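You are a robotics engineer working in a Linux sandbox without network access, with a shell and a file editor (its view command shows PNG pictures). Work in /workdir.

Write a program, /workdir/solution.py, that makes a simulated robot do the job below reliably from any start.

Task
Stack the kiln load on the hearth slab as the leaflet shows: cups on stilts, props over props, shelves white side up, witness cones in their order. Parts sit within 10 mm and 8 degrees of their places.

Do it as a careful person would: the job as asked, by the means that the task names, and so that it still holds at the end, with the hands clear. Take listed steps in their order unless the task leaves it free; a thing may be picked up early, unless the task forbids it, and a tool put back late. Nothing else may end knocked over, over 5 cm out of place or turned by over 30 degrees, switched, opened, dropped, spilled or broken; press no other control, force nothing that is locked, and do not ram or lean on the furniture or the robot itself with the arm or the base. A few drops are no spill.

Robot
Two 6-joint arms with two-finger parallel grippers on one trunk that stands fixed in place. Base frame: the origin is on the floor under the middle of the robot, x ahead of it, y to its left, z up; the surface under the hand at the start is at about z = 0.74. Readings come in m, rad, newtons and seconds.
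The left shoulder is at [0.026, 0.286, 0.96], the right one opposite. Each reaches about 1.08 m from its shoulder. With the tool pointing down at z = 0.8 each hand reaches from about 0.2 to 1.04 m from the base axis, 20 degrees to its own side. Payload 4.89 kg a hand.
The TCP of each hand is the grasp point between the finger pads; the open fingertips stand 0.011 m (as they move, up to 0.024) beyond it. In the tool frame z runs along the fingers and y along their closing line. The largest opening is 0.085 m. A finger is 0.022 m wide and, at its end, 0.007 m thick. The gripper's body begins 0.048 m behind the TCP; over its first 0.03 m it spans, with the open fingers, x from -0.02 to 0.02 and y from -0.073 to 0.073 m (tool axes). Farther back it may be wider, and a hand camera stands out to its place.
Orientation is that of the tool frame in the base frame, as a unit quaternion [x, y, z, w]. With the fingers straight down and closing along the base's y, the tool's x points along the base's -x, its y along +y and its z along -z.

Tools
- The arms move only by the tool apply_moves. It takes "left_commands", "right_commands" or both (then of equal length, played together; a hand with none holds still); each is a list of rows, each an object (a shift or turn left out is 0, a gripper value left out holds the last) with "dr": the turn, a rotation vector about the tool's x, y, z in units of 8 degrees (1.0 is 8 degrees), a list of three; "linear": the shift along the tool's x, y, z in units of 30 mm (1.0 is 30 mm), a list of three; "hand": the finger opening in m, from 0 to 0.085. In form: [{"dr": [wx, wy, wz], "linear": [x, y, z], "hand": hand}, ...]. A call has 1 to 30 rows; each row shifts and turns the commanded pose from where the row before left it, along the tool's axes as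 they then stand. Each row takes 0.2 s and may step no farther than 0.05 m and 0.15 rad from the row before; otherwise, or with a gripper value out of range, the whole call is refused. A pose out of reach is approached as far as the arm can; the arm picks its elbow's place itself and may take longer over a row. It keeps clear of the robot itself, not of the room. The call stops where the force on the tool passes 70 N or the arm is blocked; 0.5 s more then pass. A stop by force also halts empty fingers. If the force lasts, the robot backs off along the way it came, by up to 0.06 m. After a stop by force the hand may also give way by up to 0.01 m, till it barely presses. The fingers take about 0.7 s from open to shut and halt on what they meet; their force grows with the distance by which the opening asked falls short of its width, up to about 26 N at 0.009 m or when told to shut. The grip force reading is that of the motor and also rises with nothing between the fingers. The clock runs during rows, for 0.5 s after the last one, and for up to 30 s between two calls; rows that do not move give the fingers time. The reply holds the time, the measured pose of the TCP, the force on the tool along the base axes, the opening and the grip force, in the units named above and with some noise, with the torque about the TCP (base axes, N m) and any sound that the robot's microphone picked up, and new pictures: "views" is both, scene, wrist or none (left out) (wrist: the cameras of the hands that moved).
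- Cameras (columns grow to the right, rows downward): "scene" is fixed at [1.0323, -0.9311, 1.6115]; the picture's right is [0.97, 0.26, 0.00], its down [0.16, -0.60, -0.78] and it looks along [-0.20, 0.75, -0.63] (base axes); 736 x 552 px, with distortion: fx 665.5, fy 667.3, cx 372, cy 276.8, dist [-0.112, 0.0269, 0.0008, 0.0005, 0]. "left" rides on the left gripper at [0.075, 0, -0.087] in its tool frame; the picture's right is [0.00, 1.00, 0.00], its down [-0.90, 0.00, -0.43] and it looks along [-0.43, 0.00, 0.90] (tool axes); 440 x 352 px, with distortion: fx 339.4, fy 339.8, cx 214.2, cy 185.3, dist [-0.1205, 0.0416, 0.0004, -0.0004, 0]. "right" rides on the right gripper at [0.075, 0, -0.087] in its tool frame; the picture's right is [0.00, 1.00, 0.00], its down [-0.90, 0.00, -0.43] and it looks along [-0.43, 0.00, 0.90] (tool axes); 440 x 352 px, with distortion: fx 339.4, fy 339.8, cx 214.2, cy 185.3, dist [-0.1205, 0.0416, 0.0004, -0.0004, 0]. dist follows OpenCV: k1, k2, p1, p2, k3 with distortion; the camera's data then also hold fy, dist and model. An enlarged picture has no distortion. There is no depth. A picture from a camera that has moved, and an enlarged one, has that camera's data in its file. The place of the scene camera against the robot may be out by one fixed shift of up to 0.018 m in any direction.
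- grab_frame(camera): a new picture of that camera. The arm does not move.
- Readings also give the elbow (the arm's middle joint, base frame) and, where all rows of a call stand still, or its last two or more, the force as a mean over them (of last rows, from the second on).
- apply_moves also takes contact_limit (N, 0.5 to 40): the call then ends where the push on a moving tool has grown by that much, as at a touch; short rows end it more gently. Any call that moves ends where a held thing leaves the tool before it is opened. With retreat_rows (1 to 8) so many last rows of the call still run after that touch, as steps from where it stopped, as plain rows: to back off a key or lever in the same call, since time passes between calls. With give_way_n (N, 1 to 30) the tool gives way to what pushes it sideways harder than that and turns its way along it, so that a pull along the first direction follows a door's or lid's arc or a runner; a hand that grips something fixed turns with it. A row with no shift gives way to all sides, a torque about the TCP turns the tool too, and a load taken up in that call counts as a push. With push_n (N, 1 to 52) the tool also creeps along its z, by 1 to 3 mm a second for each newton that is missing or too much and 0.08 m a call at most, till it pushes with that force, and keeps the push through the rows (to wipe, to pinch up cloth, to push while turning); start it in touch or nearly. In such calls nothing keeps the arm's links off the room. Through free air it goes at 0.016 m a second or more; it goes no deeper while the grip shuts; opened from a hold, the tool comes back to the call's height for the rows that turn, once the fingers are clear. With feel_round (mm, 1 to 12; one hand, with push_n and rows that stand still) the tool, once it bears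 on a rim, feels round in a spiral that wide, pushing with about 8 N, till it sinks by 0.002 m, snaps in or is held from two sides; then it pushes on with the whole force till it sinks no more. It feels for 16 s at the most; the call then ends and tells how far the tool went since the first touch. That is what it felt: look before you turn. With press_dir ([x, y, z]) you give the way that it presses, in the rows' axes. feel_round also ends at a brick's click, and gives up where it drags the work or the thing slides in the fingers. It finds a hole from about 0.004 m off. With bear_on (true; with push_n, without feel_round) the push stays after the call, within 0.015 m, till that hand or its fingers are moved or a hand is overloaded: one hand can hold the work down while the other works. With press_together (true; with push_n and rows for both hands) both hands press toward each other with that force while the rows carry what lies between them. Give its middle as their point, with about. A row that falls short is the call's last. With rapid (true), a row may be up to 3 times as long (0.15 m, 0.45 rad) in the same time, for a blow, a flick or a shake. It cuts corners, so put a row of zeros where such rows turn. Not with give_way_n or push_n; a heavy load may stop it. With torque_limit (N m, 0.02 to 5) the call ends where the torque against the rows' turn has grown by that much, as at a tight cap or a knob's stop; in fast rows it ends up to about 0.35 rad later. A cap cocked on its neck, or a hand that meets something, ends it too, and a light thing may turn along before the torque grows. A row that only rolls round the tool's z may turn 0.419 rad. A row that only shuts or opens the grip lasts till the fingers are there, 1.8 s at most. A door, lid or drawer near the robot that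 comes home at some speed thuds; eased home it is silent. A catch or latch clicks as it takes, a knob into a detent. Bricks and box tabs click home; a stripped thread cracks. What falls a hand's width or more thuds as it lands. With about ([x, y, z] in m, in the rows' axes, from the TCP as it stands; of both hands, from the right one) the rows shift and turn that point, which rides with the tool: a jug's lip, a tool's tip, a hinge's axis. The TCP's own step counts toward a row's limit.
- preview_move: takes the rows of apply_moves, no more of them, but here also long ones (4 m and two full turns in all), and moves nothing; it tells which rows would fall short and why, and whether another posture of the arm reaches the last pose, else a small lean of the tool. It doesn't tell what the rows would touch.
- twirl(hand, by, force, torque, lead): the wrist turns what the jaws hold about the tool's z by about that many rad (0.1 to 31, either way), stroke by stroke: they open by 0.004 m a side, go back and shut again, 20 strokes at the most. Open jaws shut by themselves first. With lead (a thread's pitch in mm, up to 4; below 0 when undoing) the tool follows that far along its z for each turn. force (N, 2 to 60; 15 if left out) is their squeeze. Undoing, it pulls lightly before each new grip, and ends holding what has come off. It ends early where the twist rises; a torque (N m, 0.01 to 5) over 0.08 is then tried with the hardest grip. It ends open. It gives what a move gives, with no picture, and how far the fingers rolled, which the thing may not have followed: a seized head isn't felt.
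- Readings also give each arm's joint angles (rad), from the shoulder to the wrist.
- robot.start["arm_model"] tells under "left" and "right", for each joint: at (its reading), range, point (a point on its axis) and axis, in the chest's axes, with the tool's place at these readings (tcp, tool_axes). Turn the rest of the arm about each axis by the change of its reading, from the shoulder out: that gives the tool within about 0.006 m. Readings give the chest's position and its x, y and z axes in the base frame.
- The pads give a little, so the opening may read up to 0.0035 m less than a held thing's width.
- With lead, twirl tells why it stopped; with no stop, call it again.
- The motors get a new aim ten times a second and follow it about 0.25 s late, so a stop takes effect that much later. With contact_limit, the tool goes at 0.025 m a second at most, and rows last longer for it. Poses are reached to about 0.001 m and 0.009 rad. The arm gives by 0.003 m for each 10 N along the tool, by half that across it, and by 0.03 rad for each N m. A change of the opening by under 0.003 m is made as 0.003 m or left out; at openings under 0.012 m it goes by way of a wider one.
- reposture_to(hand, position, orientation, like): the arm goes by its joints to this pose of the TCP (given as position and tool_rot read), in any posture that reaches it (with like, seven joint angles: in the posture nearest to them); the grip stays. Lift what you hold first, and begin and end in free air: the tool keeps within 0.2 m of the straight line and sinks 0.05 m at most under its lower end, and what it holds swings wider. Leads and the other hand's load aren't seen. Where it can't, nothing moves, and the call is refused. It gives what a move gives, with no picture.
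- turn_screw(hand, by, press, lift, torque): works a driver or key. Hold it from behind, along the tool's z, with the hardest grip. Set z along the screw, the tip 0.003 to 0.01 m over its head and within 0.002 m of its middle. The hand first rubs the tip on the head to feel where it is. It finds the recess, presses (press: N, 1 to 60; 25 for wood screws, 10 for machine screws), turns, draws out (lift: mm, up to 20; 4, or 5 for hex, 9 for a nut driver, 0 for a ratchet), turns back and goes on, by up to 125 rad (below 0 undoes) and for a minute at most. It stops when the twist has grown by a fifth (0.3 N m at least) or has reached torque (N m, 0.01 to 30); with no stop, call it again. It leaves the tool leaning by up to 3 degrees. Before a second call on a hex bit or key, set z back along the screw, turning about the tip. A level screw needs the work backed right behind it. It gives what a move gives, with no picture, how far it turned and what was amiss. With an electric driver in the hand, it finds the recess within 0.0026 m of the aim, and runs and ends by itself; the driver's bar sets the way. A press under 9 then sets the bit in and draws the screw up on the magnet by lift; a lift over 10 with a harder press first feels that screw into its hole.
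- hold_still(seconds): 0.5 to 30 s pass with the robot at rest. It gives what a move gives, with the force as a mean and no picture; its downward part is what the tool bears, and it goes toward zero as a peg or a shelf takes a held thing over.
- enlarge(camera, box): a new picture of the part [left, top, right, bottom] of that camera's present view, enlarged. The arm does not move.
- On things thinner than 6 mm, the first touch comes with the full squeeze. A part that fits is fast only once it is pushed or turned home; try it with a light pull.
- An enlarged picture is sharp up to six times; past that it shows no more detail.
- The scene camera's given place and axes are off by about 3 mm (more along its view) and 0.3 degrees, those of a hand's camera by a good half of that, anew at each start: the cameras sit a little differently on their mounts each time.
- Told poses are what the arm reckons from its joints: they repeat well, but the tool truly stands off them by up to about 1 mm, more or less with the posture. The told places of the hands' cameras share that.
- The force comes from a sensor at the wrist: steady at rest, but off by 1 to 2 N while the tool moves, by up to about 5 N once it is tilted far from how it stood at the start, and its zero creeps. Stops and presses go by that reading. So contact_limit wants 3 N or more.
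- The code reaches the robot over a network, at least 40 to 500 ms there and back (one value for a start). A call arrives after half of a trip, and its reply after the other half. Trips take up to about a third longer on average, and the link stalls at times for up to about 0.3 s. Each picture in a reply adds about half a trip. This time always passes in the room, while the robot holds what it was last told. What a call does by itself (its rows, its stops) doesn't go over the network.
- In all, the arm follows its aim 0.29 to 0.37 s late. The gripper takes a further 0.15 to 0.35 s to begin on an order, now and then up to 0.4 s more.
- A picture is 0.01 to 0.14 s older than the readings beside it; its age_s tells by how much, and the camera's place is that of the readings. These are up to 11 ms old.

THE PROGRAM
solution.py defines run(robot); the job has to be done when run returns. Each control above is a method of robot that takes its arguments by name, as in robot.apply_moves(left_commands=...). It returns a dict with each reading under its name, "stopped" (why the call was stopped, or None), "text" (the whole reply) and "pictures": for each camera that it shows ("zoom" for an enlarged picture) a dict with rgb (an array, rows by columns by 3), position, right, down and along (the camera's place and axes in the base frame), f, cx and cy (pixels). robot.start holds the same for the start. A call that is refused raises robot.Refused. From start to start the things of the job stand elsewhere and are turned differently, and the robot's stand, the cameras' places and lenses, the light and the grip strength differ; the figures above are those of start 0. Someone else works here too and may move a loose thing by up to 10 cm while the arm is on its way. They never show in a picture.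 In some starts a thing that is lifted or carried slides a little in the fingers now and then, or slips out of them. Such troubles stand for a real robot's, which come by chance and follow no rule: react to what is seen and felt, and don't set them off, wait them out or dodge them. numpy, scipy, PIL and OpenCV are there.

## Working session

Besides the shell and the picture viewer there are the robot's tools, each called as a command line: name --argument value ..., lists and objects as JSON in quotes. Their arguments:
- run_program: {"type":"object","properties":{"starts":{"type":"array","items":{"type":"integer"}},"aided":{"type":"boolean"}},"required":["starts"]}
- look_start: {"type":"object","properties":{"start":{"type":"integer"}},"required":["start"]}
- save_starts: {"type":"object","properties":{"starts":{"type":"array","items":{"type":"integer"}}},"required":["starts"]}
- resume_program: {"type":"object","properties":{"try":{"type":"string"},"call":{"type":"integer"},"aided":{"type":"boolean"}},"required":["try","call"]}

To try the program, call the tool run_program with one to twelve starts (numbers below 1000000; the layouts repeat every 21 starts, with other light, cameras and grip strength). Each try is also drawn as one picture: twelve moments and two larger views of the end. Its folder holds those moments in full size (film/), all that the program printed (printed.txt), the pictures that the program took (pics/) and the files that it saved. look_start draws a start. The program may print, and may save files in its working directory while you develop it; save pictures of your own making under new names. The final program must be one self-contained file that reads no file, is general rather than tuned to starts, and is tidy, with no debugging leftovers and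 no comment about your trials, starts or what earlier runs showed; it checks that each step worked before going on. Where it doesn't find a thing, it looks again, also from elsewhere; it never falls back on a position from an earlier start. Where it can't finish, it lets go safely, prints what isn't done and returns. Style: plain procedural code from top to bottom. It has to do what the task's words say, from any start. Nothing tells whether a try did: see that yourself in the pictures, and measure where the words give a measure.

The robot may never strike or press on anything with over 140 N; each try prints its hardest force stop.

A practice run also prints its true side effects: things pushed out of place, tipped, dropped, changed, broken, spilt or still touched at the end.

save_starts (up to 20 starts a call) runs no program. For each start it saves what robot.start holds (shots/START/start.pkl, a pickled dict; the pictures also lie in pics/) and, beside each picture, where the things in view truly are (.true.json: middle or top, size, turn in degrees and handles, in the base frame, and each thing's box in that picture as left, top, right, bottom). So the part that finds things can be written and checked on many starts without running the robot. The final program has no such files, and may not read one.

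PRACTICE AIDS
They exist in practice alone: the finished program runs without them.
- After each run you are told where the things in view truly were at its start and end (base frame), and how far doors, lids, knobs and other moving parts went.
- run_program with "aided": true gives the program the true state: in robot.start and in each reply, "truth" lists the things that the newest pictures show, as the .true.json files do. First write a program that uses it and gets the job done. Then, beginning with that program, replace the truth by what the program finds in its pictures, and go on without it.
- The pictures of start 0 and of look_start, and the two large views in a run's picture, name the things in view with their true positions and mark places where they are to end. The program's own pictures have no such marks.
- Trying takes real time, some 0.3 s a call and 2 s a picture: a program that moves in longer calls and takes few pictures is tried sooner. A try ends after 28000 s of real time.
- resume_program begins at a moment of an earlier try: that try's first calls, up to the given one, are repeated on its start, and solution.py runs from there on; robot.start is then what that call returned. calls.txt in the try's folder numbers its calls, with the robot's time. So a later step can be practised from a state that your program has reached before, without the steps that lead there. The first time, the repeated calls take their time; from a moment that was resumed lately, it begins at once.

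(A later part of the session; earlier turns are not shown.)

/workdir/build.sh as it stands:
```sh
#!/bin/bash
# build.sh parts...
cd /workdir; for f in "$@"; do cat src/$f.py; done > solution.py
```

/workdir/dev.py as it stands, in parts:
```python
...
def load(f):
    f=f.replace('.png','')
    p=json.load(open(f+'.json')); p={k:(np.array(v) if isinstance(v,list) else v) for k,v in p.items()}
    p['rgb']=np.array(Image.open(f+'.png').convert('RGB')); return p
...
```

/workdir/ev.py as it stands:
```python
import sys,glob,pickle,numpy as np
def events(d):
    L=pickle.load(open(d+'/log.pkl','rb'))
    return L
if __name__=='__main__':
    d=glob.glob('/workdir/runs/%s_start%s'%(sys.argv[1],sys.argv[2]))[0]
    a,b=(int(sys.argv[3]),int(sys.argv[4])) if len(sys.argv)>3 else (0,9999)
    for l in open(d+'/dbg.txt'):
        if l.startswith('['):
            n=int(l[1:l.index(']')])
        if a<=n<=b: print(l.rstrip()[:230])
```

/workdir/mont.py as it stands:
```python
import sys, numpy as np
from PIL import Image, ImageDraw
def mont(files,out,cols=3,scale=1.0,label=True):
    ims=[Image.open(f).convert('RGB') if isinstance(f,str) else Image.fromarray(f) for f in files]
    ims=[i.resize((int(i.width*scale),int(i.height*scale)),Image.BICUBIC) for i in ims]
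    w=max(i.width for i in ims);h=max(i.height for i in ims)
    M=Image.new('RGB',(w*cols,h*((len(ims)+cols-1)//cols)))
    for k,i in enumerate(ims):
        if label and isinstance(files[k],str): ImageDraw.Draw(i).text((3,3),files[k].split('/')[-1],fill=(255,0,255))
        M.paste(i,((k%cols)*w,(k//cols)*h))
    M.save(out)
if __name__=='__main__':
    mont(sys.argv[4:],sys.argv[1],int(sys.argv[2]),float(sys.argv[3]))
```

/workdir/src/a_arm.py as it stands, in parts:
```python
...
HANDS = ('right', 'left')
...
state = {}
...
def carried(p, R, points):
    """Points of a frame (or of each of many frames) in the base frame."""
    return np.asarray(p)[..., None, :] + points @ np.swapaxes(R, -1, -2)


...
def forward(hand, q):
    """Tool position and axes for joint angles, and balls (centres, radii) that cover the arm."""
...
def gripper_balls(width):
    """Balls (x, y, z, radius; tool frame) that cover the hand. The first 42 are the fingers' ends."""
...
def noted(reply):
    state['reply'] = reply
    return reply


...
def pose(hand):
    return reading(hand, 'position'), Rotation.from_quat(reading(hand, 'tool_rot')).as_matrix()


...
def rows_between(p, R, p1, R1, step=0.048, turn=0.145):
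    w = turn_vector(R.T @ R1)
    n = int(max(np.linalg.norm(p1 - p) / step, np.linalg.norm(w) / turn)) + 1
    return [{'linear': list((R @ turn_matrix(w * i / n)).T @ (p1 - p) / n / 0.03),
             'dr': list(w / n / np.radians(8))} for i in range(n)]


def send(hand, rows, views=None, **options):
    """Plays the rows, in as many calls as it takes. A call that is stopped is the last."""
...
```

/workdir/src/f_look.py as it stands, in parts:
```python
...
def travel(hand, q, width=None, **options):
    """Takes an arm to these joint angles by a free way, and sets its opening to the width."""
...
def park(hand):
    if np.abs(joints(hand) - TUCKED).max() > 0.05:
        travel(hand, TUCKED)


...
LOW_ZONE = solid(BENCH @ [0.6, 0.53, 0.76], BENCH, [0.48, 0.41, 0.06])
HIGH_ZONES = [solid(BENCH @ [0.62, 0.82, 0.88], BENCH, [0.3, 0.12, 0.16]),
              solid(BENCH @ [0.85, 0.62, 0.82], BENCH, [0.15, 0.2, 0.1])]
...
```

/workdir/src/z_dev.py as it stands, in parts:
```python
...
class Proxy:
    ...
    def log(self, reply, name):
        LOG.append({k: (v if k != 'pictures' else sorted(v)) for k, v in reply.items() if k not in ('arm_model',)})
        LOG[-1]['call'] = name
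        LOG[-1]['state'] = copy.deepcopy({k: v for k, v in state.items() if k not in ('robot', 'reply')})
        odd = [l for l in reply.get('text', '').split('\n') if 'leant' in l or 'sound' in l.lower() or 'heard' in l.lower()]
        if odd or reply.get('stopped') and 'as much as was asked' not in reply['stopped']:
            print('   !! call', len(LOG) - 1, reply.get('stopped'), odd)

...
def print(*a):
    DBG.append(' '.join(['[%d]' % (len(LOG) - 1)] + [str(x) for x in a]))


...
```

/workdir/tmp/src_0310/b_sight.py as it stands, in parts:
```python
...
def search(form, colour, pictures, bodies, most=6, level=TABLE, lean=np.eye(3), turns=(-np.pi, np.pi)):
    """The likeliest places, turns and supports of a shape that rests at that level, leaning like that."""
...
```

```bash
cd /workdir && python3 - <<'P'
import pickle,numpy as np
from scipy.spatial.transform import Rotation
np.set_printoptions(precision=3,suppress=True,linewidth=200)
L=pickle.load(open('/workdir/runs/031_start46/log.pkl','rb'))
for n in (95,96,97):
    t=L[n]['text'].split('\n'); print(n,[l for l in t if not l.startswith(('right','chest'))]); print()
L=pickle.load(open('/workdir/runs/031_start44/log.pkl','rb'))
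for n in range(124,130):
    r=L[n]; print(n,r['t'],r['right_position'],Rotation.from_quat(r['right_tool_rot']).as_matrix()[:,2],r['right_force'],r['right_ft_torque'],r['right_opening'],r['right_grip_force'],[(t['centre'],t['yaw'],t['tilt'],t['foot_top_z']) for t in r['truth'] if 'shelf' in t['name']][:1])
L=pickle.load(open('/workdir/runs/031_start48/log.pkl','rb'))
for n in range(109,126):
    r=L[n]
    if 'right_position' in r: print(n,r['t'],r['right_position'],Rotation.from_quat(r['right_tool_rot']).as_matrix()[:,2],r['right_force'],r['right_ft_torque'],r['right_opening'],r['right_grip_force'],[(t['centre'],t['yaw'],t['tilt']) for t in r['truth'] if 'shelf' in t['name']][:1])
P
ls runs/031_start44/film runs/031_start42/film
```

```text
95 ['t: 310.0', 'left_position: [0.7492, 0.3206, 0.8599]', 'left_tool_rot: [0.657, 0.548, 0.419, -0.305]', 'left_force: [-3.1, -0.6, 3.4]', 'left_ft_torque: [-0.53, -0.08, -0.32]', 'left_opening: 0.04', 'left_grip_force: 0.1', 'left_joint angles: [0.26, 0.829, 0.0, 1.513, 2.316, 2.662, -1.475]', 'left_elbow: [0.3611, 0.3331, 1.247]', "left hand out of reach, approached as far as the arm can: row 20 (row 20: the arm would meet the robot's body; short by 0.012 m and 0.035 rad)", "left joints allow a turn about the tool's z of: [1.571, -4.538]"]

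96 ['t: 313.0', 'left_position: [0.7633, 0.3617, 0.8207]', 'left_tool_rot: [0.663, 0.525, 0.424, -0.325]', 'left_force: [-3.3, -0.9, 3.4]', 'left_ft_torque: [-0.55, -0.04, -0.32]', 'left_opening: 0.04', 'left_grip_force: 0.0', 'left_joint angles: [0.202, 0.925, 0.0, 1.52, 2.541, 2.695, -1.662]', 'left_elbow: [0.3909, 0.3449, 1.2158]', "left hand out of reach, approached as far as the arm can: row 7 (row 7: the arm would meet the robot's body; short by 0.006 m and 0.0 rad)", "left joints allow a turn about the tool's z of: [0.0, -2.269]"]

97 ['t: 314.1', 'left_position: [0.7633, 0.3615, 0.821]', 'left_tool_rot: [0.663, 0.524, 0.424, -0.325]', 'left_force: [-3.4, -0.9, 3.7]', 'left_ft_torque: [-0.59, -0.04, -0.34]', 'left_opening: 0.04', 'left_grip_force: 0.1', 'left_joint angles: [0.202, 0.925, 0.0, 1.52, 2.541, 2.697, -1.662]', 'left_elbow: [0.3909, 0.3449, 1.2158]', "left hand out of reach, approached as far as the arm can: row 1 (row 1: the arm would meet the robot's body; short by 0.005 m and 0.0 rad)", "left joints allow a turn about the tool's z of: [0.0, -2.269]"]

124 412.2 [1.0081, -0.1636, 0.9618] [ 0.403  0.499 -0.767] [1.0, 0.8, -0.6] [-0.1, 0.09, 0.07] 0.0229 0.0 [([1.043, -0.117, 0.826], 135.0, 90, [0.746, 0.906])]
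125 414.8 [1.0119, -0.1564, 0.9503] [ 0.402  0.498 -0.768] [1.5, 0.1, -0.7] [0.01, 0.14, 0.16] 0.0229 0.1 [([1.043, -0.117, 0.826], 135.0, 90, [0.746, 0.906])]
126 417.9 [1.0341, -0.1287, 0.9085] [ 0.402  0.498 -0.768] [1.0, 0.7, -0.8] [-0.04, 0.09, 0.09] 0.0229 0.0 [([1.043, -0.117, 0.826], 135.0, 90, [0.746, 0.906])]
127 420.5 [1.034, -0.1288, 0.908] [ 0.398  0.503 -0.767] [0.6, 1.0, -1.0] [-0.03, 0.1, 0.07] 0.0092 21.3 [([1.043, -0.117, 0.826], -38.0, 90, [0.746, 0.906])]
128 422.5 [1.0344, -0.1295, 0.9627] [ 0.398  0.504 -0.767] [0.8, 0.8, -0.7] [-0.07, 0.08, 0.06] 0.0 17.9 [([1.034, -0.129, 0.826], 151.0, 90, [0.746, 0.906])]
129 425.3 [0.9228, -0.1591, 0.9677] [ 0.25   0.063 -0.966] [0.9, -0.6, -0.6] [0.06, 0.12, 0.05] 0.0851 0.1 [([1.034, -0.129, 0.826], 152.0, 90, [0.746, 0.906])]
109 351.9 [0.9758, -0.1432, 0.953] [ 0.603  0.471 -0.644] [-1.5, 0.8, 2.7] [-0.27, 0.06, -0.2] 0.0229 0.0 [([1.017, -0.109, 0.826], 135.0, 90)]
110 354.1 [0.9835, -0.1359, 0.9422] [ 0.606  0.466 -0.645] [-1.7, -0.2, 2.7] [-0.21, 0.05, -0.13] 0.0229 0.0 [([1.017, -0.109, 0.826], 135.0, 90)]
111 357.2 [1.0166, -0.1107, 0.9072] [ 0.608  0.468 -0.641] [-1.7, 0.5, 2.6] [-0.26, 0.03, -0.19] 0.0229 0.1 [([1.017, -0.109, 0.826], 135.0, 90)]
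112 359.3 [1.0165, -0.1106, 0.9071] [ 0.609  0.471 -0.639] [-1.5, 0.6, 2.6] [-0.22, 0.02, -0.18] 0.0087 21.3 [([1.018, -0.109, 0.826], -52.0, 90)]
113 361.5 [1.0163, -0.1106, 0.9664] [ 0.608  0.468 -0.641] [-1.5, 0.5, -2.1] [-0.23, 0.03, -0.2] 0.0087 21.1 [([1.017, -0.109, 0.885], -42.0, 90)]
114 371.0 [0.5629, -0.0573, 1.0843] [-0.361  0.93  -0.073] [1.0, 3.6, -3.0] [-0.38, -0.38, 0.29] 0.0093 21.1 [([0.487, -0.03, 1.074], -19.0, 7)]
115 372.4 [0.5369, -0.0545, 1.0967] [-0.298  0.955  0.002] [1.2, 3.8, -3.3] [-0.33, -0.36, 0.27] 0.0093 20.6 [([0.463, -0.022, 1.096], -23.0, 1)]
116 374.0 [0.68, -0.0549, 1.0973] [ 0.294  0.956 -0.   ] [-0.8, 2.5, -1.9] [-0.73, -0.09, -0.28] 0.0093 20.7 [([0.64, 0.018, 1.096], -60.0, 1)]
117 378.4 [0.7247, -0.0543, 0.8645] [ 0.999 -0.052 -0.006] [-0.3, 0.1, -2.7] [-0.29, 0.5, -0.14] 0.0093 21.1 [([0.787, 0.002, 0.863], -136.0, 1)]
118 382.9 [0.725, -0.0547, 0.8645] [ 0.999 -0.052  0.002] [-0.4, 0.1, -2.8] [-0.29, 0.49, -0.14] 0.0093 20.8 [([0.787, 0.002, 0.863], -136.0, 1)]
119 383.9 [0.7208, -0.056, 0.8583] [1.    0.006 0.002] [0.0, 0.0, -2.7] [-0.31, 0.5, -0.13] 0.0093 20.6 [([0.78, 0.004, 0.858], -133.0, 1)]
120 385.7 [0.7211, -0.0567, 0.8425] [1.    0.014 0.004] [-0.4, 0.2, -2.5] [-0.33, 0.51, -0.14] 0.0093 21.1 [([0.779, 0.004, 0.843], -132.0, 1)]
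121 387.5 [0.7211, -0.0567, 0.84] [1.    0.016 0.008] [-0.3, 0.1, -1.3] [-0.37, 0.43, -0.14] 0.0093 21.1 [([0.779, 0.004, 0.84], -132.0, 1)]
122 389.6 [0.7211, -0.0568, 0.84] [1.    0.014 0.008] [-0.2, 0.3, 1.9] [-0.06, 0.29, -0.16] 0.0229 0.1 [([0.779, 0.004, 0.839], -132.0, 0)]
123 391.8 [0.6511, -0.0572, 0.8397] [1.    0.015 0.009] [-0.2, 0.3, 1.5] [-0.05, 0.24, -0.17] 0.0229 0.1 [([0.779, 0.004, 0.839], -132.0, 0)]
125 396.3 [0.6511, -0.057, 0.8396] [1.    0.015 0.009] [-0.2, 0.1, 1.7] [-0.06, 0.25, -0.15] 0.0229 0.1 [([0.779, 0.004, 0.839], -132.0, 0)]
runs/031_start42/film:
00_0s.png
01_34s.png
02_62s.png
03_119s.png
04_158s.png
05_202s.png
06_245s.png
07_305s.png
08_385s.png
09_481s.png
10_593s.png
11_686s.png

runs/031_start44/film:
00_0s.png
01_22s.png
02_60s.png
03_120s.png
04_153s.png
05_197s.png
06_253s.png
07_316s.png
08_393s.png
09_516s.png
10_642s.png
11_743s.png
```

```bash
cd /workdir && python3 - <<'P'
from vdev import *
np.set_printoptions(precision=3,suppress=True,linewidth=200)
def selfgap(hand,q,w=.04):
    p,R,c,r=S.forward(hand,q); g=S.gripper_balls(w); pts=S.carried(p,R,g[:,:3])
    d=np.linalg.norm(pts[:,None]-c[None,5:24],axis=-1)-g[:,3:4]-r[5:24]
    i,j=np.unravel_index(d.argmin(),d.shape); return round(d.min()*1000,1),g[i],j+5
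seen=[]
for d in sorted(glob.glob('runs/0[23]*')):
    if not os.path.exists(d+'/log.pkl'): continue
    try: L=pickle.load(open(d+'/log.pkl','rb'))
    except Exception: continue
    lo=(99,)
    for n,r in enumerate(L):
        if 'text' not in r: continue
        for l in r['text'].split('\n'):
            if 'out of reach' in l:
                h=l.split()[0]; q=np.delete(r[h+'_joint angles'],2); print(d[5:],n,q,selfgap(h,q),l[55:170])
        for h in S.HANDS:
            if h+'_joint angles' in r:
                q=np.delete(r[h+'_joint angles'],2); g=selfgap(h,q)
                if g[0]<lo[0]: lo=(g[0],h,q,n)
    if lo[0]<60: print('   least',d[5:],lo)
P
```

```text
   least 023_start36 (np.float64(17.7), 'right', array([0.248, 0.108, 1.703, 1.813, 1.571, 0.248]), 0)
   least 024_start21 (np.float64(16.2), 'right', array([-0.106,  0.887,  0.586,  1.754,  1.239, -0.843]), 3)
   least 024_start22 (np.float64(16.2), 'right', array([-0.106,  0.885,  0.59 ,  1.759,  1.239, -0.843]), 3)
   least 024_start23 (np.float64(16.2), 'right', array([-0.106,  0.881,  0.597,  1.766,  1.237, -0.848]), 3)
   least 024_start24 (np.float64(16.2), 'right', array([-0.106,  0.885,  0.588,  1.761,  1.239, -0.843]), 3)
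   least 024_start25 (np.float64(16.1), 'right', array([-0.108,  0.881,  0.597,  1.765,  1.23 , -0.848]), 3)
   least 024_start26 (np.float64(16.2), 'right', array([-0.106,  0.885,  0.59 ,  1.758,  1.239, -0.84 ]), 3)
   least 024_start27 (np.float64(16.2), 'right', array([-0.106,  0.887,  0.585,  1.752,  1.239, -0.843]), 3)
   least 024_start28 (np.float64(16.2), 'right', array([-0.106,  0.883,  0.592,  1.756,  1.237, -0.841]), 3)
   least 024_start29 (np.float64(16.2), 'right', array([-0.106,  0.885,  0.588,  1.756,  1.239, -0.845]), 3)
   least 024_start30 (np.float64(16.2), 'right', array([-0.106,  0.885,  0.59 ,  1.759,  1.239, -0.84 ]), 3)
   least 024_start31 (np.float64(16.3), 'right', array([-0.105,  0.881,  0.595,  1.765,  1.241, -0.84 ]), 3)
   least 025_start32 (np.float64(16.3), 'right', array([-0.106,  0.885,  0.588,  1.759,  1.241, -0.846]), 3)
   least 025_start33 (np.float64(16.2), 'right', array([-0.106,  0.887,  0.583,  1.752,  1.237, -0.841]), 3)
   least 025_start34 (np.float64(16.2), 'right', array([-0.106,  0.883,  0.592,  1.763,  1.239, -0.84 ]), 3)
   least 025_start35 (np.float64(16.2), 'right', array([-0.106,  0.883,  0.592,  1.761,  1.237, -0.843]), 3)
   least 025_start36 (np.float64(16.3), 'right', array([-0.105,  0.881,  0.599,  1.765,  1.241, -0.84 ]), 3)
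   least 025_start37 (np.float64(16.3), 'right', array([-0.105,  0.885,  0.588,  1.758,  1.244, -0.843]), 3)
   least 025_start38 (np.float64(16.2), 'right', array([-0.106,  0.883,  0.592,  1.759,  1.236, -0.841]), 3)
   least 025_start39 (np.float64(16.3), 'right', array([-0.105,  0.885,  0.59 ,  1.756,  1.241, -0.845]), 3)
   least 025_start40 (np.float64(16.1), 'right', array([-0.106,  0.883,  0.592,  1.759,  1.23 , -0.852]), 3)
   least 025_start41 (np.float64(16.3), 'right', array([-0.105,  0.883,  0.593,  1.763,  1.241, -0.848]), 3)
   least 026_start1 (np.float64(5.4), 'right', array([ 0.   ,  0.452,  1.496,  0.363, -0.302,  1.562]), 123)
   least 029_start1 (np.float64(14.6), 'right', array([ 0.054,  0.6  ,  0.798,  1.705,  1.134, -0.923]), 164)
   least 030_start1 (np.float64(5.4), 'right', array([ 0.   ,  0.452,  1.497,  0.368, -0.298, -1.574]), 94)
   least 031_start42 (np.float64(14.6), 'right', array([ 0.054,  0.597,  0.806,  1.71 ,  1.133, -0.925]), 143)
   least 031_start44 (np.float64(-37.1), 'left', array([ 0.222,  0.885,  1.45 ,  0.031, -2.698,  0.677]), 112)
031_start46 95 [ 0.26   0.829  1.513  2.316  2.662 -1.475] (np.float64(5.1), array([ 0.   ,  0.   , -0.205,  0.049]), np.int64(23)) n: row 20 (row 20: the arm would meet the robot's body; short by 0.012 m and 0.035 rad)
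031_start46 96 [ 0.202  0.925  1.52   2.541  2.695 -1.662] (np.float64(4.8), array([ 0.   ,  0.   , -0.205,  0.049]), np.int64(23)) n: row 7 (row 7: the arm would meet the robot's body; short by 0.006 m and 0.0 rad)
031_start46 97 [ 0.202  0.925  1.52   2.541  2.697 -1.662] (np.float64(4.8), array([ 0.   ,  0.   , -0.205,  0.049]), np.int64(23)) n: row 1 (row 1: the arm would meet the robot's body; short by 0.005 m and 0.0 rad)
031_start46 100 [ 0.204  0.929  1.517  2.536  2.704 -1.66 ] (np.float64(4.7), array([ 0.   ,  0.   , -0.205,  0.049]), np.int64(23)) n: row 1 (row 1: the arm would meet the robot's body; short by 0.004 m and 0.052 rad)
031_start46 101 [ 0.202  0.929  1.518  2.541  2.704 -1.663] (np.float64(4.7), array([ 0.   ,  0.   , -0.205,  0.049]), np.int64(23)) n: row 1 (row 1: the arm would meet the robot's body; short by 0.008 m and 0.052 rad)
031_start46 102 [ 0.199  0.93   1.52   2.552  2.704 -1.67 ] (np.float64(4.7), array([ 0.   ,  0.   , -0.205,  0.049]), np.int64(23)) n: row 2 (row 2: the arm would meet the robot's body; short by 0.005 m and 0.0 rad)
031_start46 105 [ 0.201  0.934  1.518  2.546  2.71  -1.67 ] (np.float64(4.7), array([ 0.   ,  0.   , -0.205,  0.049]), np.int64(23)) n: row 1 (row 1: the arm would meet the robot's body; short by 0.01 m and 0.052 rad)
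031_start46 106 [ 0.201  0.934  1.518  2.546  2.71  -1.67 ] (np.float64(4.7), array([ 0.   ,  0.   , -0.205,  0.049]), np.int64(23)) n: row 1 (row 1: the arm would meet the robot's body; short by 0.007 m and 0.035 rad)
031_start46 107 [ 0.201  0.934  1.518  2.546  2.71  -1.67 ] (np.float64(4.7), array([ 0.   ,  0.   , -0.205,  0.049]), np.int64(23)) n: row 1 (row 1: the arm would meet the robot's body; short by 0.005 m and 0.0 rad)
031_start46 110 [ 0.201  0.934  1.518  2.546  2.71  -1.67 ] (np.float64(4.7), array([ 0.   ,  0.   , -0.205,  0.049]), np.int64(23)) n: row 1 (row 1: the arm would meet the robot's body; short by 0.003 m and 0.052 rad)
031_start46 111 [ 0.201  0.934  1.518  2.546  2.71  -1.67 ] (np.float64(4.7), array([ 0.   ,  0.   , -0.205,  0.049]), np.int64(23)) n: row 1 (row 1: the arm would meet the robot's body; short by 0.008 m and 0.052 rad)
031_start46 112 [ 0.201  0.934  1.518  2.546  2.71  -1.67 ] (np.float64(4.7), array([ 0.   ,  0.   , -0.205,  0.049]), np.int64(23)) n: row 1 (row 1: the arm would meet the robot's body; short by 0.005 m and 0.0 rad)
031_start46 115 [ 0.201  0.934  1.518  2.546  2.71  -1.67 ] (np.float64(4.7), array([ 0.   ,  0.   , -0.205,  0.049]), np.int64(23)) n: row 1 (row 1: the arm would meet the robot's body; short by 0.001 m and 0.052 rad)
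031_start46 116 [ 0.201  0.934  1.518  2.546  2.71  -1.67 ] (np.float64(4.7), array([ 0.   ,  0.   , -0.205,  0.049]), np.int64(23)) n: row 1 (row 1: the arm would meet the robot's body; short by 0.007 m and 0.052 rad)
031_start46 117 [ 0.201  0.934  1.518  2.546  2.71  -1.67 ] (np.float64(4.7), array([ 0.   ,  0.   , -0.205,  0.049]), np.int64(23)) n: row 1 (row 1: the arm would meet the robot's body; short by 0.005 m and 0.0 rad)
031_start46 120 [ 0.201  0.934  1.518  2.546  2.71  -1.67 ] (np.float64(4.7), array([ 0.   ,  0.   , -0.205,  0.049]), np.int64(23)) n: row 1 (row 1: the arm would meet the robot's body; short by 0.008 m and 0.052 rad)
031_start46 121 [ 0.201  0.934  1.518  2.546  2.71  -1.67 ] (np.float64(4.7), array([ 0.   ,  0.   , -0.205,  0.049]), np.int64(23)) n: row 1 (row 1: the arm would meet the robot's body; short by 0.01 m and 0.052 rad)
031_start46 122 [ 0.201  0.934  1.518  2.546  2.71  -1.67 ] (np.float64(4.7), array([ 0.   ,  0.   , -0.205,  0.049]), np.int64(23)) n: row 1 (row 1: the arm would meet the robot's body; short by 0.005 m and 0.0 rad)
   least 031_start46 (np.float64(4.7), 'left', array([ 0.204,  0.929,  1.517,  2.536,  2.704, -1.66 ]), 98)
   least 031_start47 (np.float64(5.4), 'right', array([0.002, 0.447, 1.501, 0.389, 0.295, 1.585]), 135)
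   least 031_start48 (np.float64(5.4), 'right', array([ 0.   ,  0.452,  1.501,  0.375,  0.3  , -1.581]), 115)
   least 031_start58 (np.float64(5.4), 'right', array([ 0.   ,  0.454,  1.492,  0.358, -0.297, -1.592]), 136)
   least 031_start60 (np.float64(5.4), 'right', array([0.   , 0.447, 1.499, 0.386, 0.3  , 1.576]), 108)
   least 031_start61 (np.float64(-21.4), 'left', array([ 1.155,  0.696,  1.74 ,  1.819,  2.531, -0.86 ]), 126)
```

```bash
cd /workdir && python3 - <<'P'
from vdev import *
np.set_printoptions(precision=3,suppress=True,linewidth=200)
def show(hand,q,w=.04):
    q=np.array(q); p,R,c,r=S.forward(hand,q); g=S.gripper_balls(w); pts=S.carried(p,R,g[:,:3])
    d=np.linalg.norm(pts[:,None]-c[None,:24],axis=-1)-g[:,3:4]-r[:24]
    print(q,p,R[:,0])
    for k in np.argsort(d.min(1))[:4]: print('   ',g[k],d[k].argmin(),round(d[k].min()*1000,1))
    print('    cam',d[-2].argmin(),d[-2].min())
show('left',[0.26,0.829,1.513,2.316,2.662,-1.475])
show('left',[0.202,0.925,1.52,2.541,2.695,-1.662])
show('left',[0.222,0.885,1.45,0.031,-2.698,0.677])
show('left',[1.155,0.696,1.74,1.819,2.531,-0.86])
L=pickle.load(open('runs/031_start46/log.pkl','rb')); print(L[95]['right_position'],L[95]['right_joint angles'],L[95]['right_elbow'])
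P
python3 ev.py 031 44 104 114;  python3 ev.py 031 61 120 135; ls runs/031_start46/film
```

```text
[ 0.26   0.829  1.513  2.316  2.662 -1.475] [0.749 0.32  0.86 ] [0.048 0.463 0.885]
    [ 0.     0.    -0.205  0.049] 23 5.1
    [ 0.     0.    -0.175  0.044] 23 8.8
    [ 0.08   0.    -0.102  0.027] 21 13.6
    [ 0.     0.    -0.145  0.044] 23 15.8
    cam 21 0.013566559427193377
[ 0.202  0.925  1.52   2.541  2.695 -1.662] [0.763 0.362 0.821] [0.091 0.42  0.903]
    [ 0.     0.    -0.205  0.049] 23 4.8
    [ 0.     0.    -0.175  0.044] 23 8.2
    [ 0.     0.    -0.145  0.044] 23 14.9
    [ 0.006 -0.059 -0.074  0.008] 21 15.2
    cam 21 0.028902002287202792
[ 0.222  0.885  1.45   0.031 -2.698  0.677] [0.686 0.366 0.814] [0.158 0.24  0.958]
    [ 0.08   0.    -0.102  0.027] 21 -37.1
    [ 0.05   0.    -0.118  0.014] 22 0.9
    [ 0.     0.    -0.205  0.049] 23 4.8
    [ 0.     0.    -0.175  0.044] 23 8.1
    cam 21 -0.03706476927622253
[ 1.155  0.696  1.74   1.819  2.531 -0.86 ] [ 0.332 -0.037  0.817] [0.328 0.334 0.884]
    [ 0.08   0.    -0.102  0.027] 21 -21.4
    [ 0.     0.    -0.205  0.049] 23 6.6
    [ 0.     0.    -0.175  0.044] 23 11.5
    [ 0.05   0.    -0.118  0.014] 22 12.9
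    cam 21 -0.02144635423464805
[0.1328, -0.2564, 1.1624] [0.309, -0.888, 0.0, 1.99, 1.098, 1.571, 0.311] [-0.2558, -0.513, 1.2281]
[106]   look 0.91 [ 0.6 -0.1  0. ] [-0.  0. -0.]
[109]   grip 23.9 17.1 [ 0.3 -0.2 -0. ]
[121]   held 0.86 False [-1.3 -0.7  1.1] [-0.1 -0.7 -0.1] open 25.7
[124]   down 0.3 [0.5 0.3] [ 2.5 -1.2 -2. ]
[126]   look 0.89 [-0.8  0.5 -0. ] [ 0. -0. -0.]
[126]   off [-0.6  0.6 -0. ] -90.0
[126] first shelf right 1.1 tilt 30
[128]   look 0.86 [-0.3 -0.2  0.3] [-0.2  0.2 -0.1]
[131]   grip 9.3 38.8 [-0.6  0.1  0.2]
00_0s.png
01_19s.png
02_42s.png
03_66s.png
04_86s.png
05_138s.png
06_172s.png
07_212s.png
08_258s.png
09_310s.png
10_364s.png
11_403s.png
```

```bash
cd /workdir && python3 mont.py tmp/m.png 2 1.0 runs/031_start46/film/09_310s.png runs/031_start46/film/10_364s.png runs/031_start42/film/08_385s.png runs/031_start44/film/08_393s.png; sed -n 1,40p src/z_t3.py; sed -n 1,60p tmp/t3.py
```

```text
def say():
    r = state['reply']
    l = [l for l in r['text'].split('\n') if 'leant' in l]
    return ('S' if r['stopped'] else '') + (l[0].split()[2][:2] + l[0].split()[-2] if l else '-')


def run(robot):
    np.set_printoptions(precision=3, suppress=True, linewidth=200)
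    state.update(robot=robot, places={}, clutter=[solid(BENCH @ [0.6, 0.53, 0.76], BENCH, [0.48, 0.41, 0.06])], grey={}, held={}, lens={}, mount={hand: np.zeros(6) for hand in HANDS})
    state['table end'] = 0.14
    noted(robot.start)
    park('right')
    for lift, elbow in ((0.7, 0.9), (0.88, 0.7), (1.0, 0.55), (1.1, 0.42), (1.2, 0.3), (1.29, 0.21)):
        q = np.array([0.3, lift, elbow, lift + elbow + 1.5, 0.3, 0.3])
        follow('left', [joints('left'), q], pace=0.8)
        out = []
        for pan in (0.17, 0.15, 0.135, 0.125, 0.115, 0.105, 0.095, 0.085, 0.075, 0.065, 0.055):
            q[0] = pan
            follow('left', [joints('left'), q], pace=0.3)
            out.append((pan, say()))
            if out[-1][1] != '-':
                break
        print(lift, elbow, out[-2:], joints('left'))
        q[0] = 0.3
        follow('left', [joints('left'), q], pace=0.8)
from vdev import *
import time,sys; np.set_printoptions(precision=3)
from multiprocessing import Pool
cv2.setNumThreads(1)
def one(s):
    S.state.update(pickle.load(open(f'tmp/world{s}.pkl','rb'))); now=S.state['places']; t=time.time(); S.state['table end']=0.19 if s==18 else 0.141
    for n in now:
        if S.kind(n) not in('shelf','leaflet'): now[n][0][2]=.74
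    d=lambda n:np.linalg.norm(now[n][0]-now['slab'][0])
    if d('first shelf')>d('second shelf'): now['first shelf'],now['second shelf']=now['second shelf'],now['first shelf']
    o=[]
    for k in range(40):
        if not S.to_do(): break
        n=S.to_do()[0]
        try: P=S.next_plan(n)
        except RuntimeError as e:
            o.append('FAIL %s %s'%(n,(now[n][0]@S.BENCH).round(2))); now[n]=S.goal_of(n,now); continue
        P['goal']=P['goal'] or (next(S.free_spots(now[n][0])),np.eye(3)); now[P['name']]=P['goal']; aside=P['goal'][0][2]<.75
        if aside or P['cost']>4 or P['hand']=='left': o.append('%s%s %s %.1f t%d'%('>' if aside else '',P['name'],P['hand'][0],P['cost'],np.degrees(np.arccos(-P['stance'][1][2,2]*.9999)))+(' %s %s %s'%(P['how'],P['trial'].round(3),P['gaps']) if 'how' in P else ''))
    return '%2d %.0fs '%(s,time.time()-t)+' | '.join(o)
with Pool(2) as p:
    for o in p.imap(one,range(21)): print(o)
```

View /workdir/tmp/m.png

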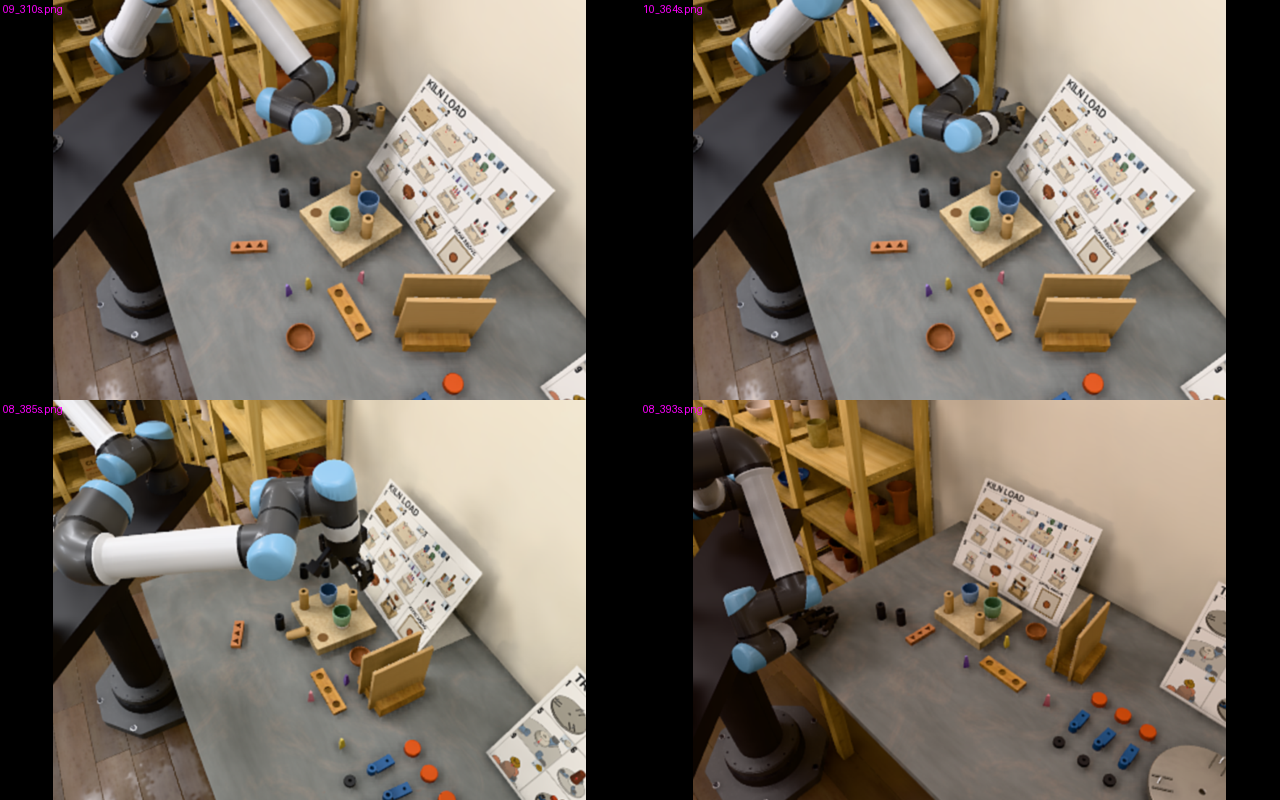

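```bash
cd /workdir && python3 - <<'P'
from vdev import *
np.set_printoptions(precision=3,suppress=True,linewidth=200)
def selfgap(hand,q,w):
    p,R,c,r=S.forward(hand,q); g=S.gripper_balls(w)[:-8]; pts=S.carried(p,R,g[:,:3])
    d=np.linalg.norm(pts[:,None]-c[None,5:24],axis=-1)-g[:,3:4]-r[5:24]
    i,j=np.unravel_index(d.argmin(),d.shape); return round(d.min()*1000,1),g[i],j+5
for d in sorted(glob.glob('runs/031*')):
    L=pickle.load(open(d+'/log.pkl','rb'))
    for n,r in enumerate(L):
        for h in S.HANDS:
            if h+'_joint angles' in r:
                q=np.delete(r[h+'_joint angles'],2); g=selfgap(h,q,max(0,r[h+'_opening']))
                if g[0]<35 and not (d.endswith('46') and n>101): print(d[5:],n,h,q,r[h+'_opening'],g,'out of reach' in r['text'])
P
```

```text
031_start46 95 left [ 0.26   0.829  1.513  2.316  2.662 -1.475] 0.04 (np.float64(27.9), array([ 0.006, -0.059, -0.074,  0.008]), np.int64(21)) True
031_start46 96 left [ 0.202  0.925  1.52   2.541  2.695 -1.662] 0.04 (np.float64(15.2), array([ 0.006, -0.059, -0.074,  0.008]), np.int64(21)) True
031_start46 97 left [ 0.202  0.925  1.52   2.541  2.697 -1.662] 0.04 (np.float64(14.9), array([ 0.006, -0.059, -0.074,  0.008]), np.int64(21)) True
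031_start46 98 left [ 0.204  0.929  1.517  2.536  2.704 -1.66 ] 0.0158 (np.float64(17.7), array([ 0.006, -0.057, -0.068,  0.008]), np.int64(21)) False
031_start46 99 left [ 0.204  0.929  1.517  2.536  2.704 -1.66 ] 0.04 (np.float64(14.1), array([ 0.006, -0.059, -0.074,  0.008]), np.int64(21)) False
031_start46 100 left [ 0.204  0.929  1.517  2.536  2.704 -1.66 ] 0.036 (np.float64(14.7), array([ 0.006, -0.058, -0.073,  0.008]), np.int64(21)) True
031_start46 101 left [ 0.202  0.929  1.518  2.541  2.704 -1.663] 0.036 (np.float64(14.6), array([ 0.006, -0.058, -0.073,  0.008]), np.int64(21)) True
```

```bash
cd /workdir && cat > src/z_t4.py <<'P'


def run(robot):
    import re
    state.update(robot=robot, places={}, clutter=[], unknown=[LOW_ZONE] + HIGH_ZONES, grey={}, held={}, lens={}, mount={hand: np.zeros(6) for hand in HANDS})
    state['table end'] = 0.14
    noted(robot.start)
    park('left')
    first = True
    for wrist, side, width in ((1.0, 1, 0.04), (1.8, 1, 0.04), (2.5, 1, 0.04), (2.5, 1, 0.085), (0.0, -1, 0.04), (1.0, -1, 0.04)):
        q = np.array([-0.1, 0.2, 1.3, wrist, side * 2.1, 0.0])
        travel('right', q, width)
        send('right', [{}] * 5)
        out = []
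        for roll in np.arange(-2.8, 2.9, 0.4):
            rows, (p, R) = [], pose('right')
            bends = np.arange(2.1, 2.9, 0.03)
            for bend in bends:
                p1, R1 = forward('right', np.r_[q[:4], side * bend, roll])[:2]
                rows += rows_between(p, R, p1, R1, 9, 9)
                p, R = p1, R1
            text = robot.preview_move(right_commands=rows)['text']
            if first:
                print(text)
                first = False
            m = re.search(r'rows? (\d+)', text)
            out.append('%.2f' % bends[int(m.group(1)) - 1] + ('b' if 'body' in text else '') if m else '-')
        print(wrist, side, width, ' '.join(out))
P
./build.sh a_arm b_sight c_world d_find e_plan f_look z_t4
```

```text
(no output)
```

run_program --starts '[2]' --aided true

```text
start 2: the program ran to its end; ended at 58 s after 105 calls; force stops 0; side effects: none; picture: runs/032_start2/film.png
truly, at the start (base frame, m): hearth slab middle [0.806, 0.028, 0.755], turned -45.0 degrees; tall kiln prop middle [0.622, 0.166, 0.772], turned 143.0 degrees; short kiln prop middle [0.526, 0.031, 0.765], turned 160.0 degrees; tall kiln prop middle [0.569, 0.065, 0.772], turned 151.0 degrees; short kiln prop middle [0.586, 0.006, 0.765], turned 112.0 degrees; tall kiln prop middle [0.745, 0.164, 0.772], turned -58.0 degrees; kiln stilt middle [0.707, -0.126, 0.746], turned -7.0 degrees; chalky espresso cup middle [0.661, 0.079, 0.761], turned -151.0 degrees; kiln stilt middle [0.616, 0.251, 0.746], turned 117.0 degrees; chalky espresso cup middle [0.552, 0.193, 0.761], turned 72.0 degrees; kiln shelf middle [1.043, -0.117, 0.826], turned 135.0 degrees; kiln shelf middle [1.08, -0.147, 0.826], turned 135.0 degrees; cone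 holder middle [0.644, -0.044, 0.746], turned -138.0 degrees; witness cone middle [0.882, -0.083, 0.76], turned -79.0 degrees; witness cone middle [0.962, -0.28, 0.76], turned 108.0 degrees; witness cone middle [0.768, -0.152, 0.76], turned 14.0 degrees
truly, at the end (base frame, m): hearth slab middle [0.806, 0.028, 0.755], turned -45.0 degrees; tall kiln prop middle [0.622, 0.166, 0.772], turned 143.0 degrees; short kiln prop middle [0.526, 0.031, 0.765], turned 160.0 degrees; tall kiln prop middle [0.569, 0.065, 0.772], turned 151.0 degrees; short kiln prop middle [0.586, 0.006, 0.765], turned 112.0 degrees; tall kiln prop middle [0.745, 0.164, 0.772], turned -58.0 degrees; kiln stilt middle [0.707, -0.126, 0.746], turned -7.0 degrees; chalky espresso cup middle [0.661, 0.079, 0.761], turned -151.0 degrees; kiln stilt middle [0.616, 0.251, 0.746], turned 117.0 degrees; chalky espresso cup middle [0.552, 0.193, 0.761], turned 72.0 degrees; kiln shelf middle [1.043, -0.117, 0.826], turned 135.0 degrees; kiln shelf middle [1.08, -0.147, 0.826], turned 135.0 degrees; cone holder middle [0.644, -0.044, 0.746], turned -138.0 degrees; witness cone middle [0.882, -0.083, 0.76], turned -79.0 degrees; witness cone middle [0.962, -0.28, 0.76], turned 108.0 degrees; witness cone middle [0.768, -0.152, 0.76], turned 14.0 degrees
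every row is in reach
1.0 1 0.04 - 2.79b 2.79b 2.82b - - - - - 2.79b 2.79b 2.85b - - -
1.8 1 0.04 - 2.73b 2.73b 2.76b - - - - - 2.73b 2.73b 2.79b - - -
2.5 1 0.04 - 2.73b 2.70b 2.76b - - - - - 2.73b 2.70b 2.76b - - -
2.5 1 0.085 - 2.58b 2.58b 2.64b 2.82b - - - - 2.58b 2.58b 2.67b 2.85b - -
0.0 -1 0.04 - - - 2.76b 2.73b 2.76b - - - - - 2.76b 2.73b 2.88b -
1.0 -1 0.04 - - - 2.76b 2.70b 2.70b - - - - - 2.76b 2.70b 2.73b -
```

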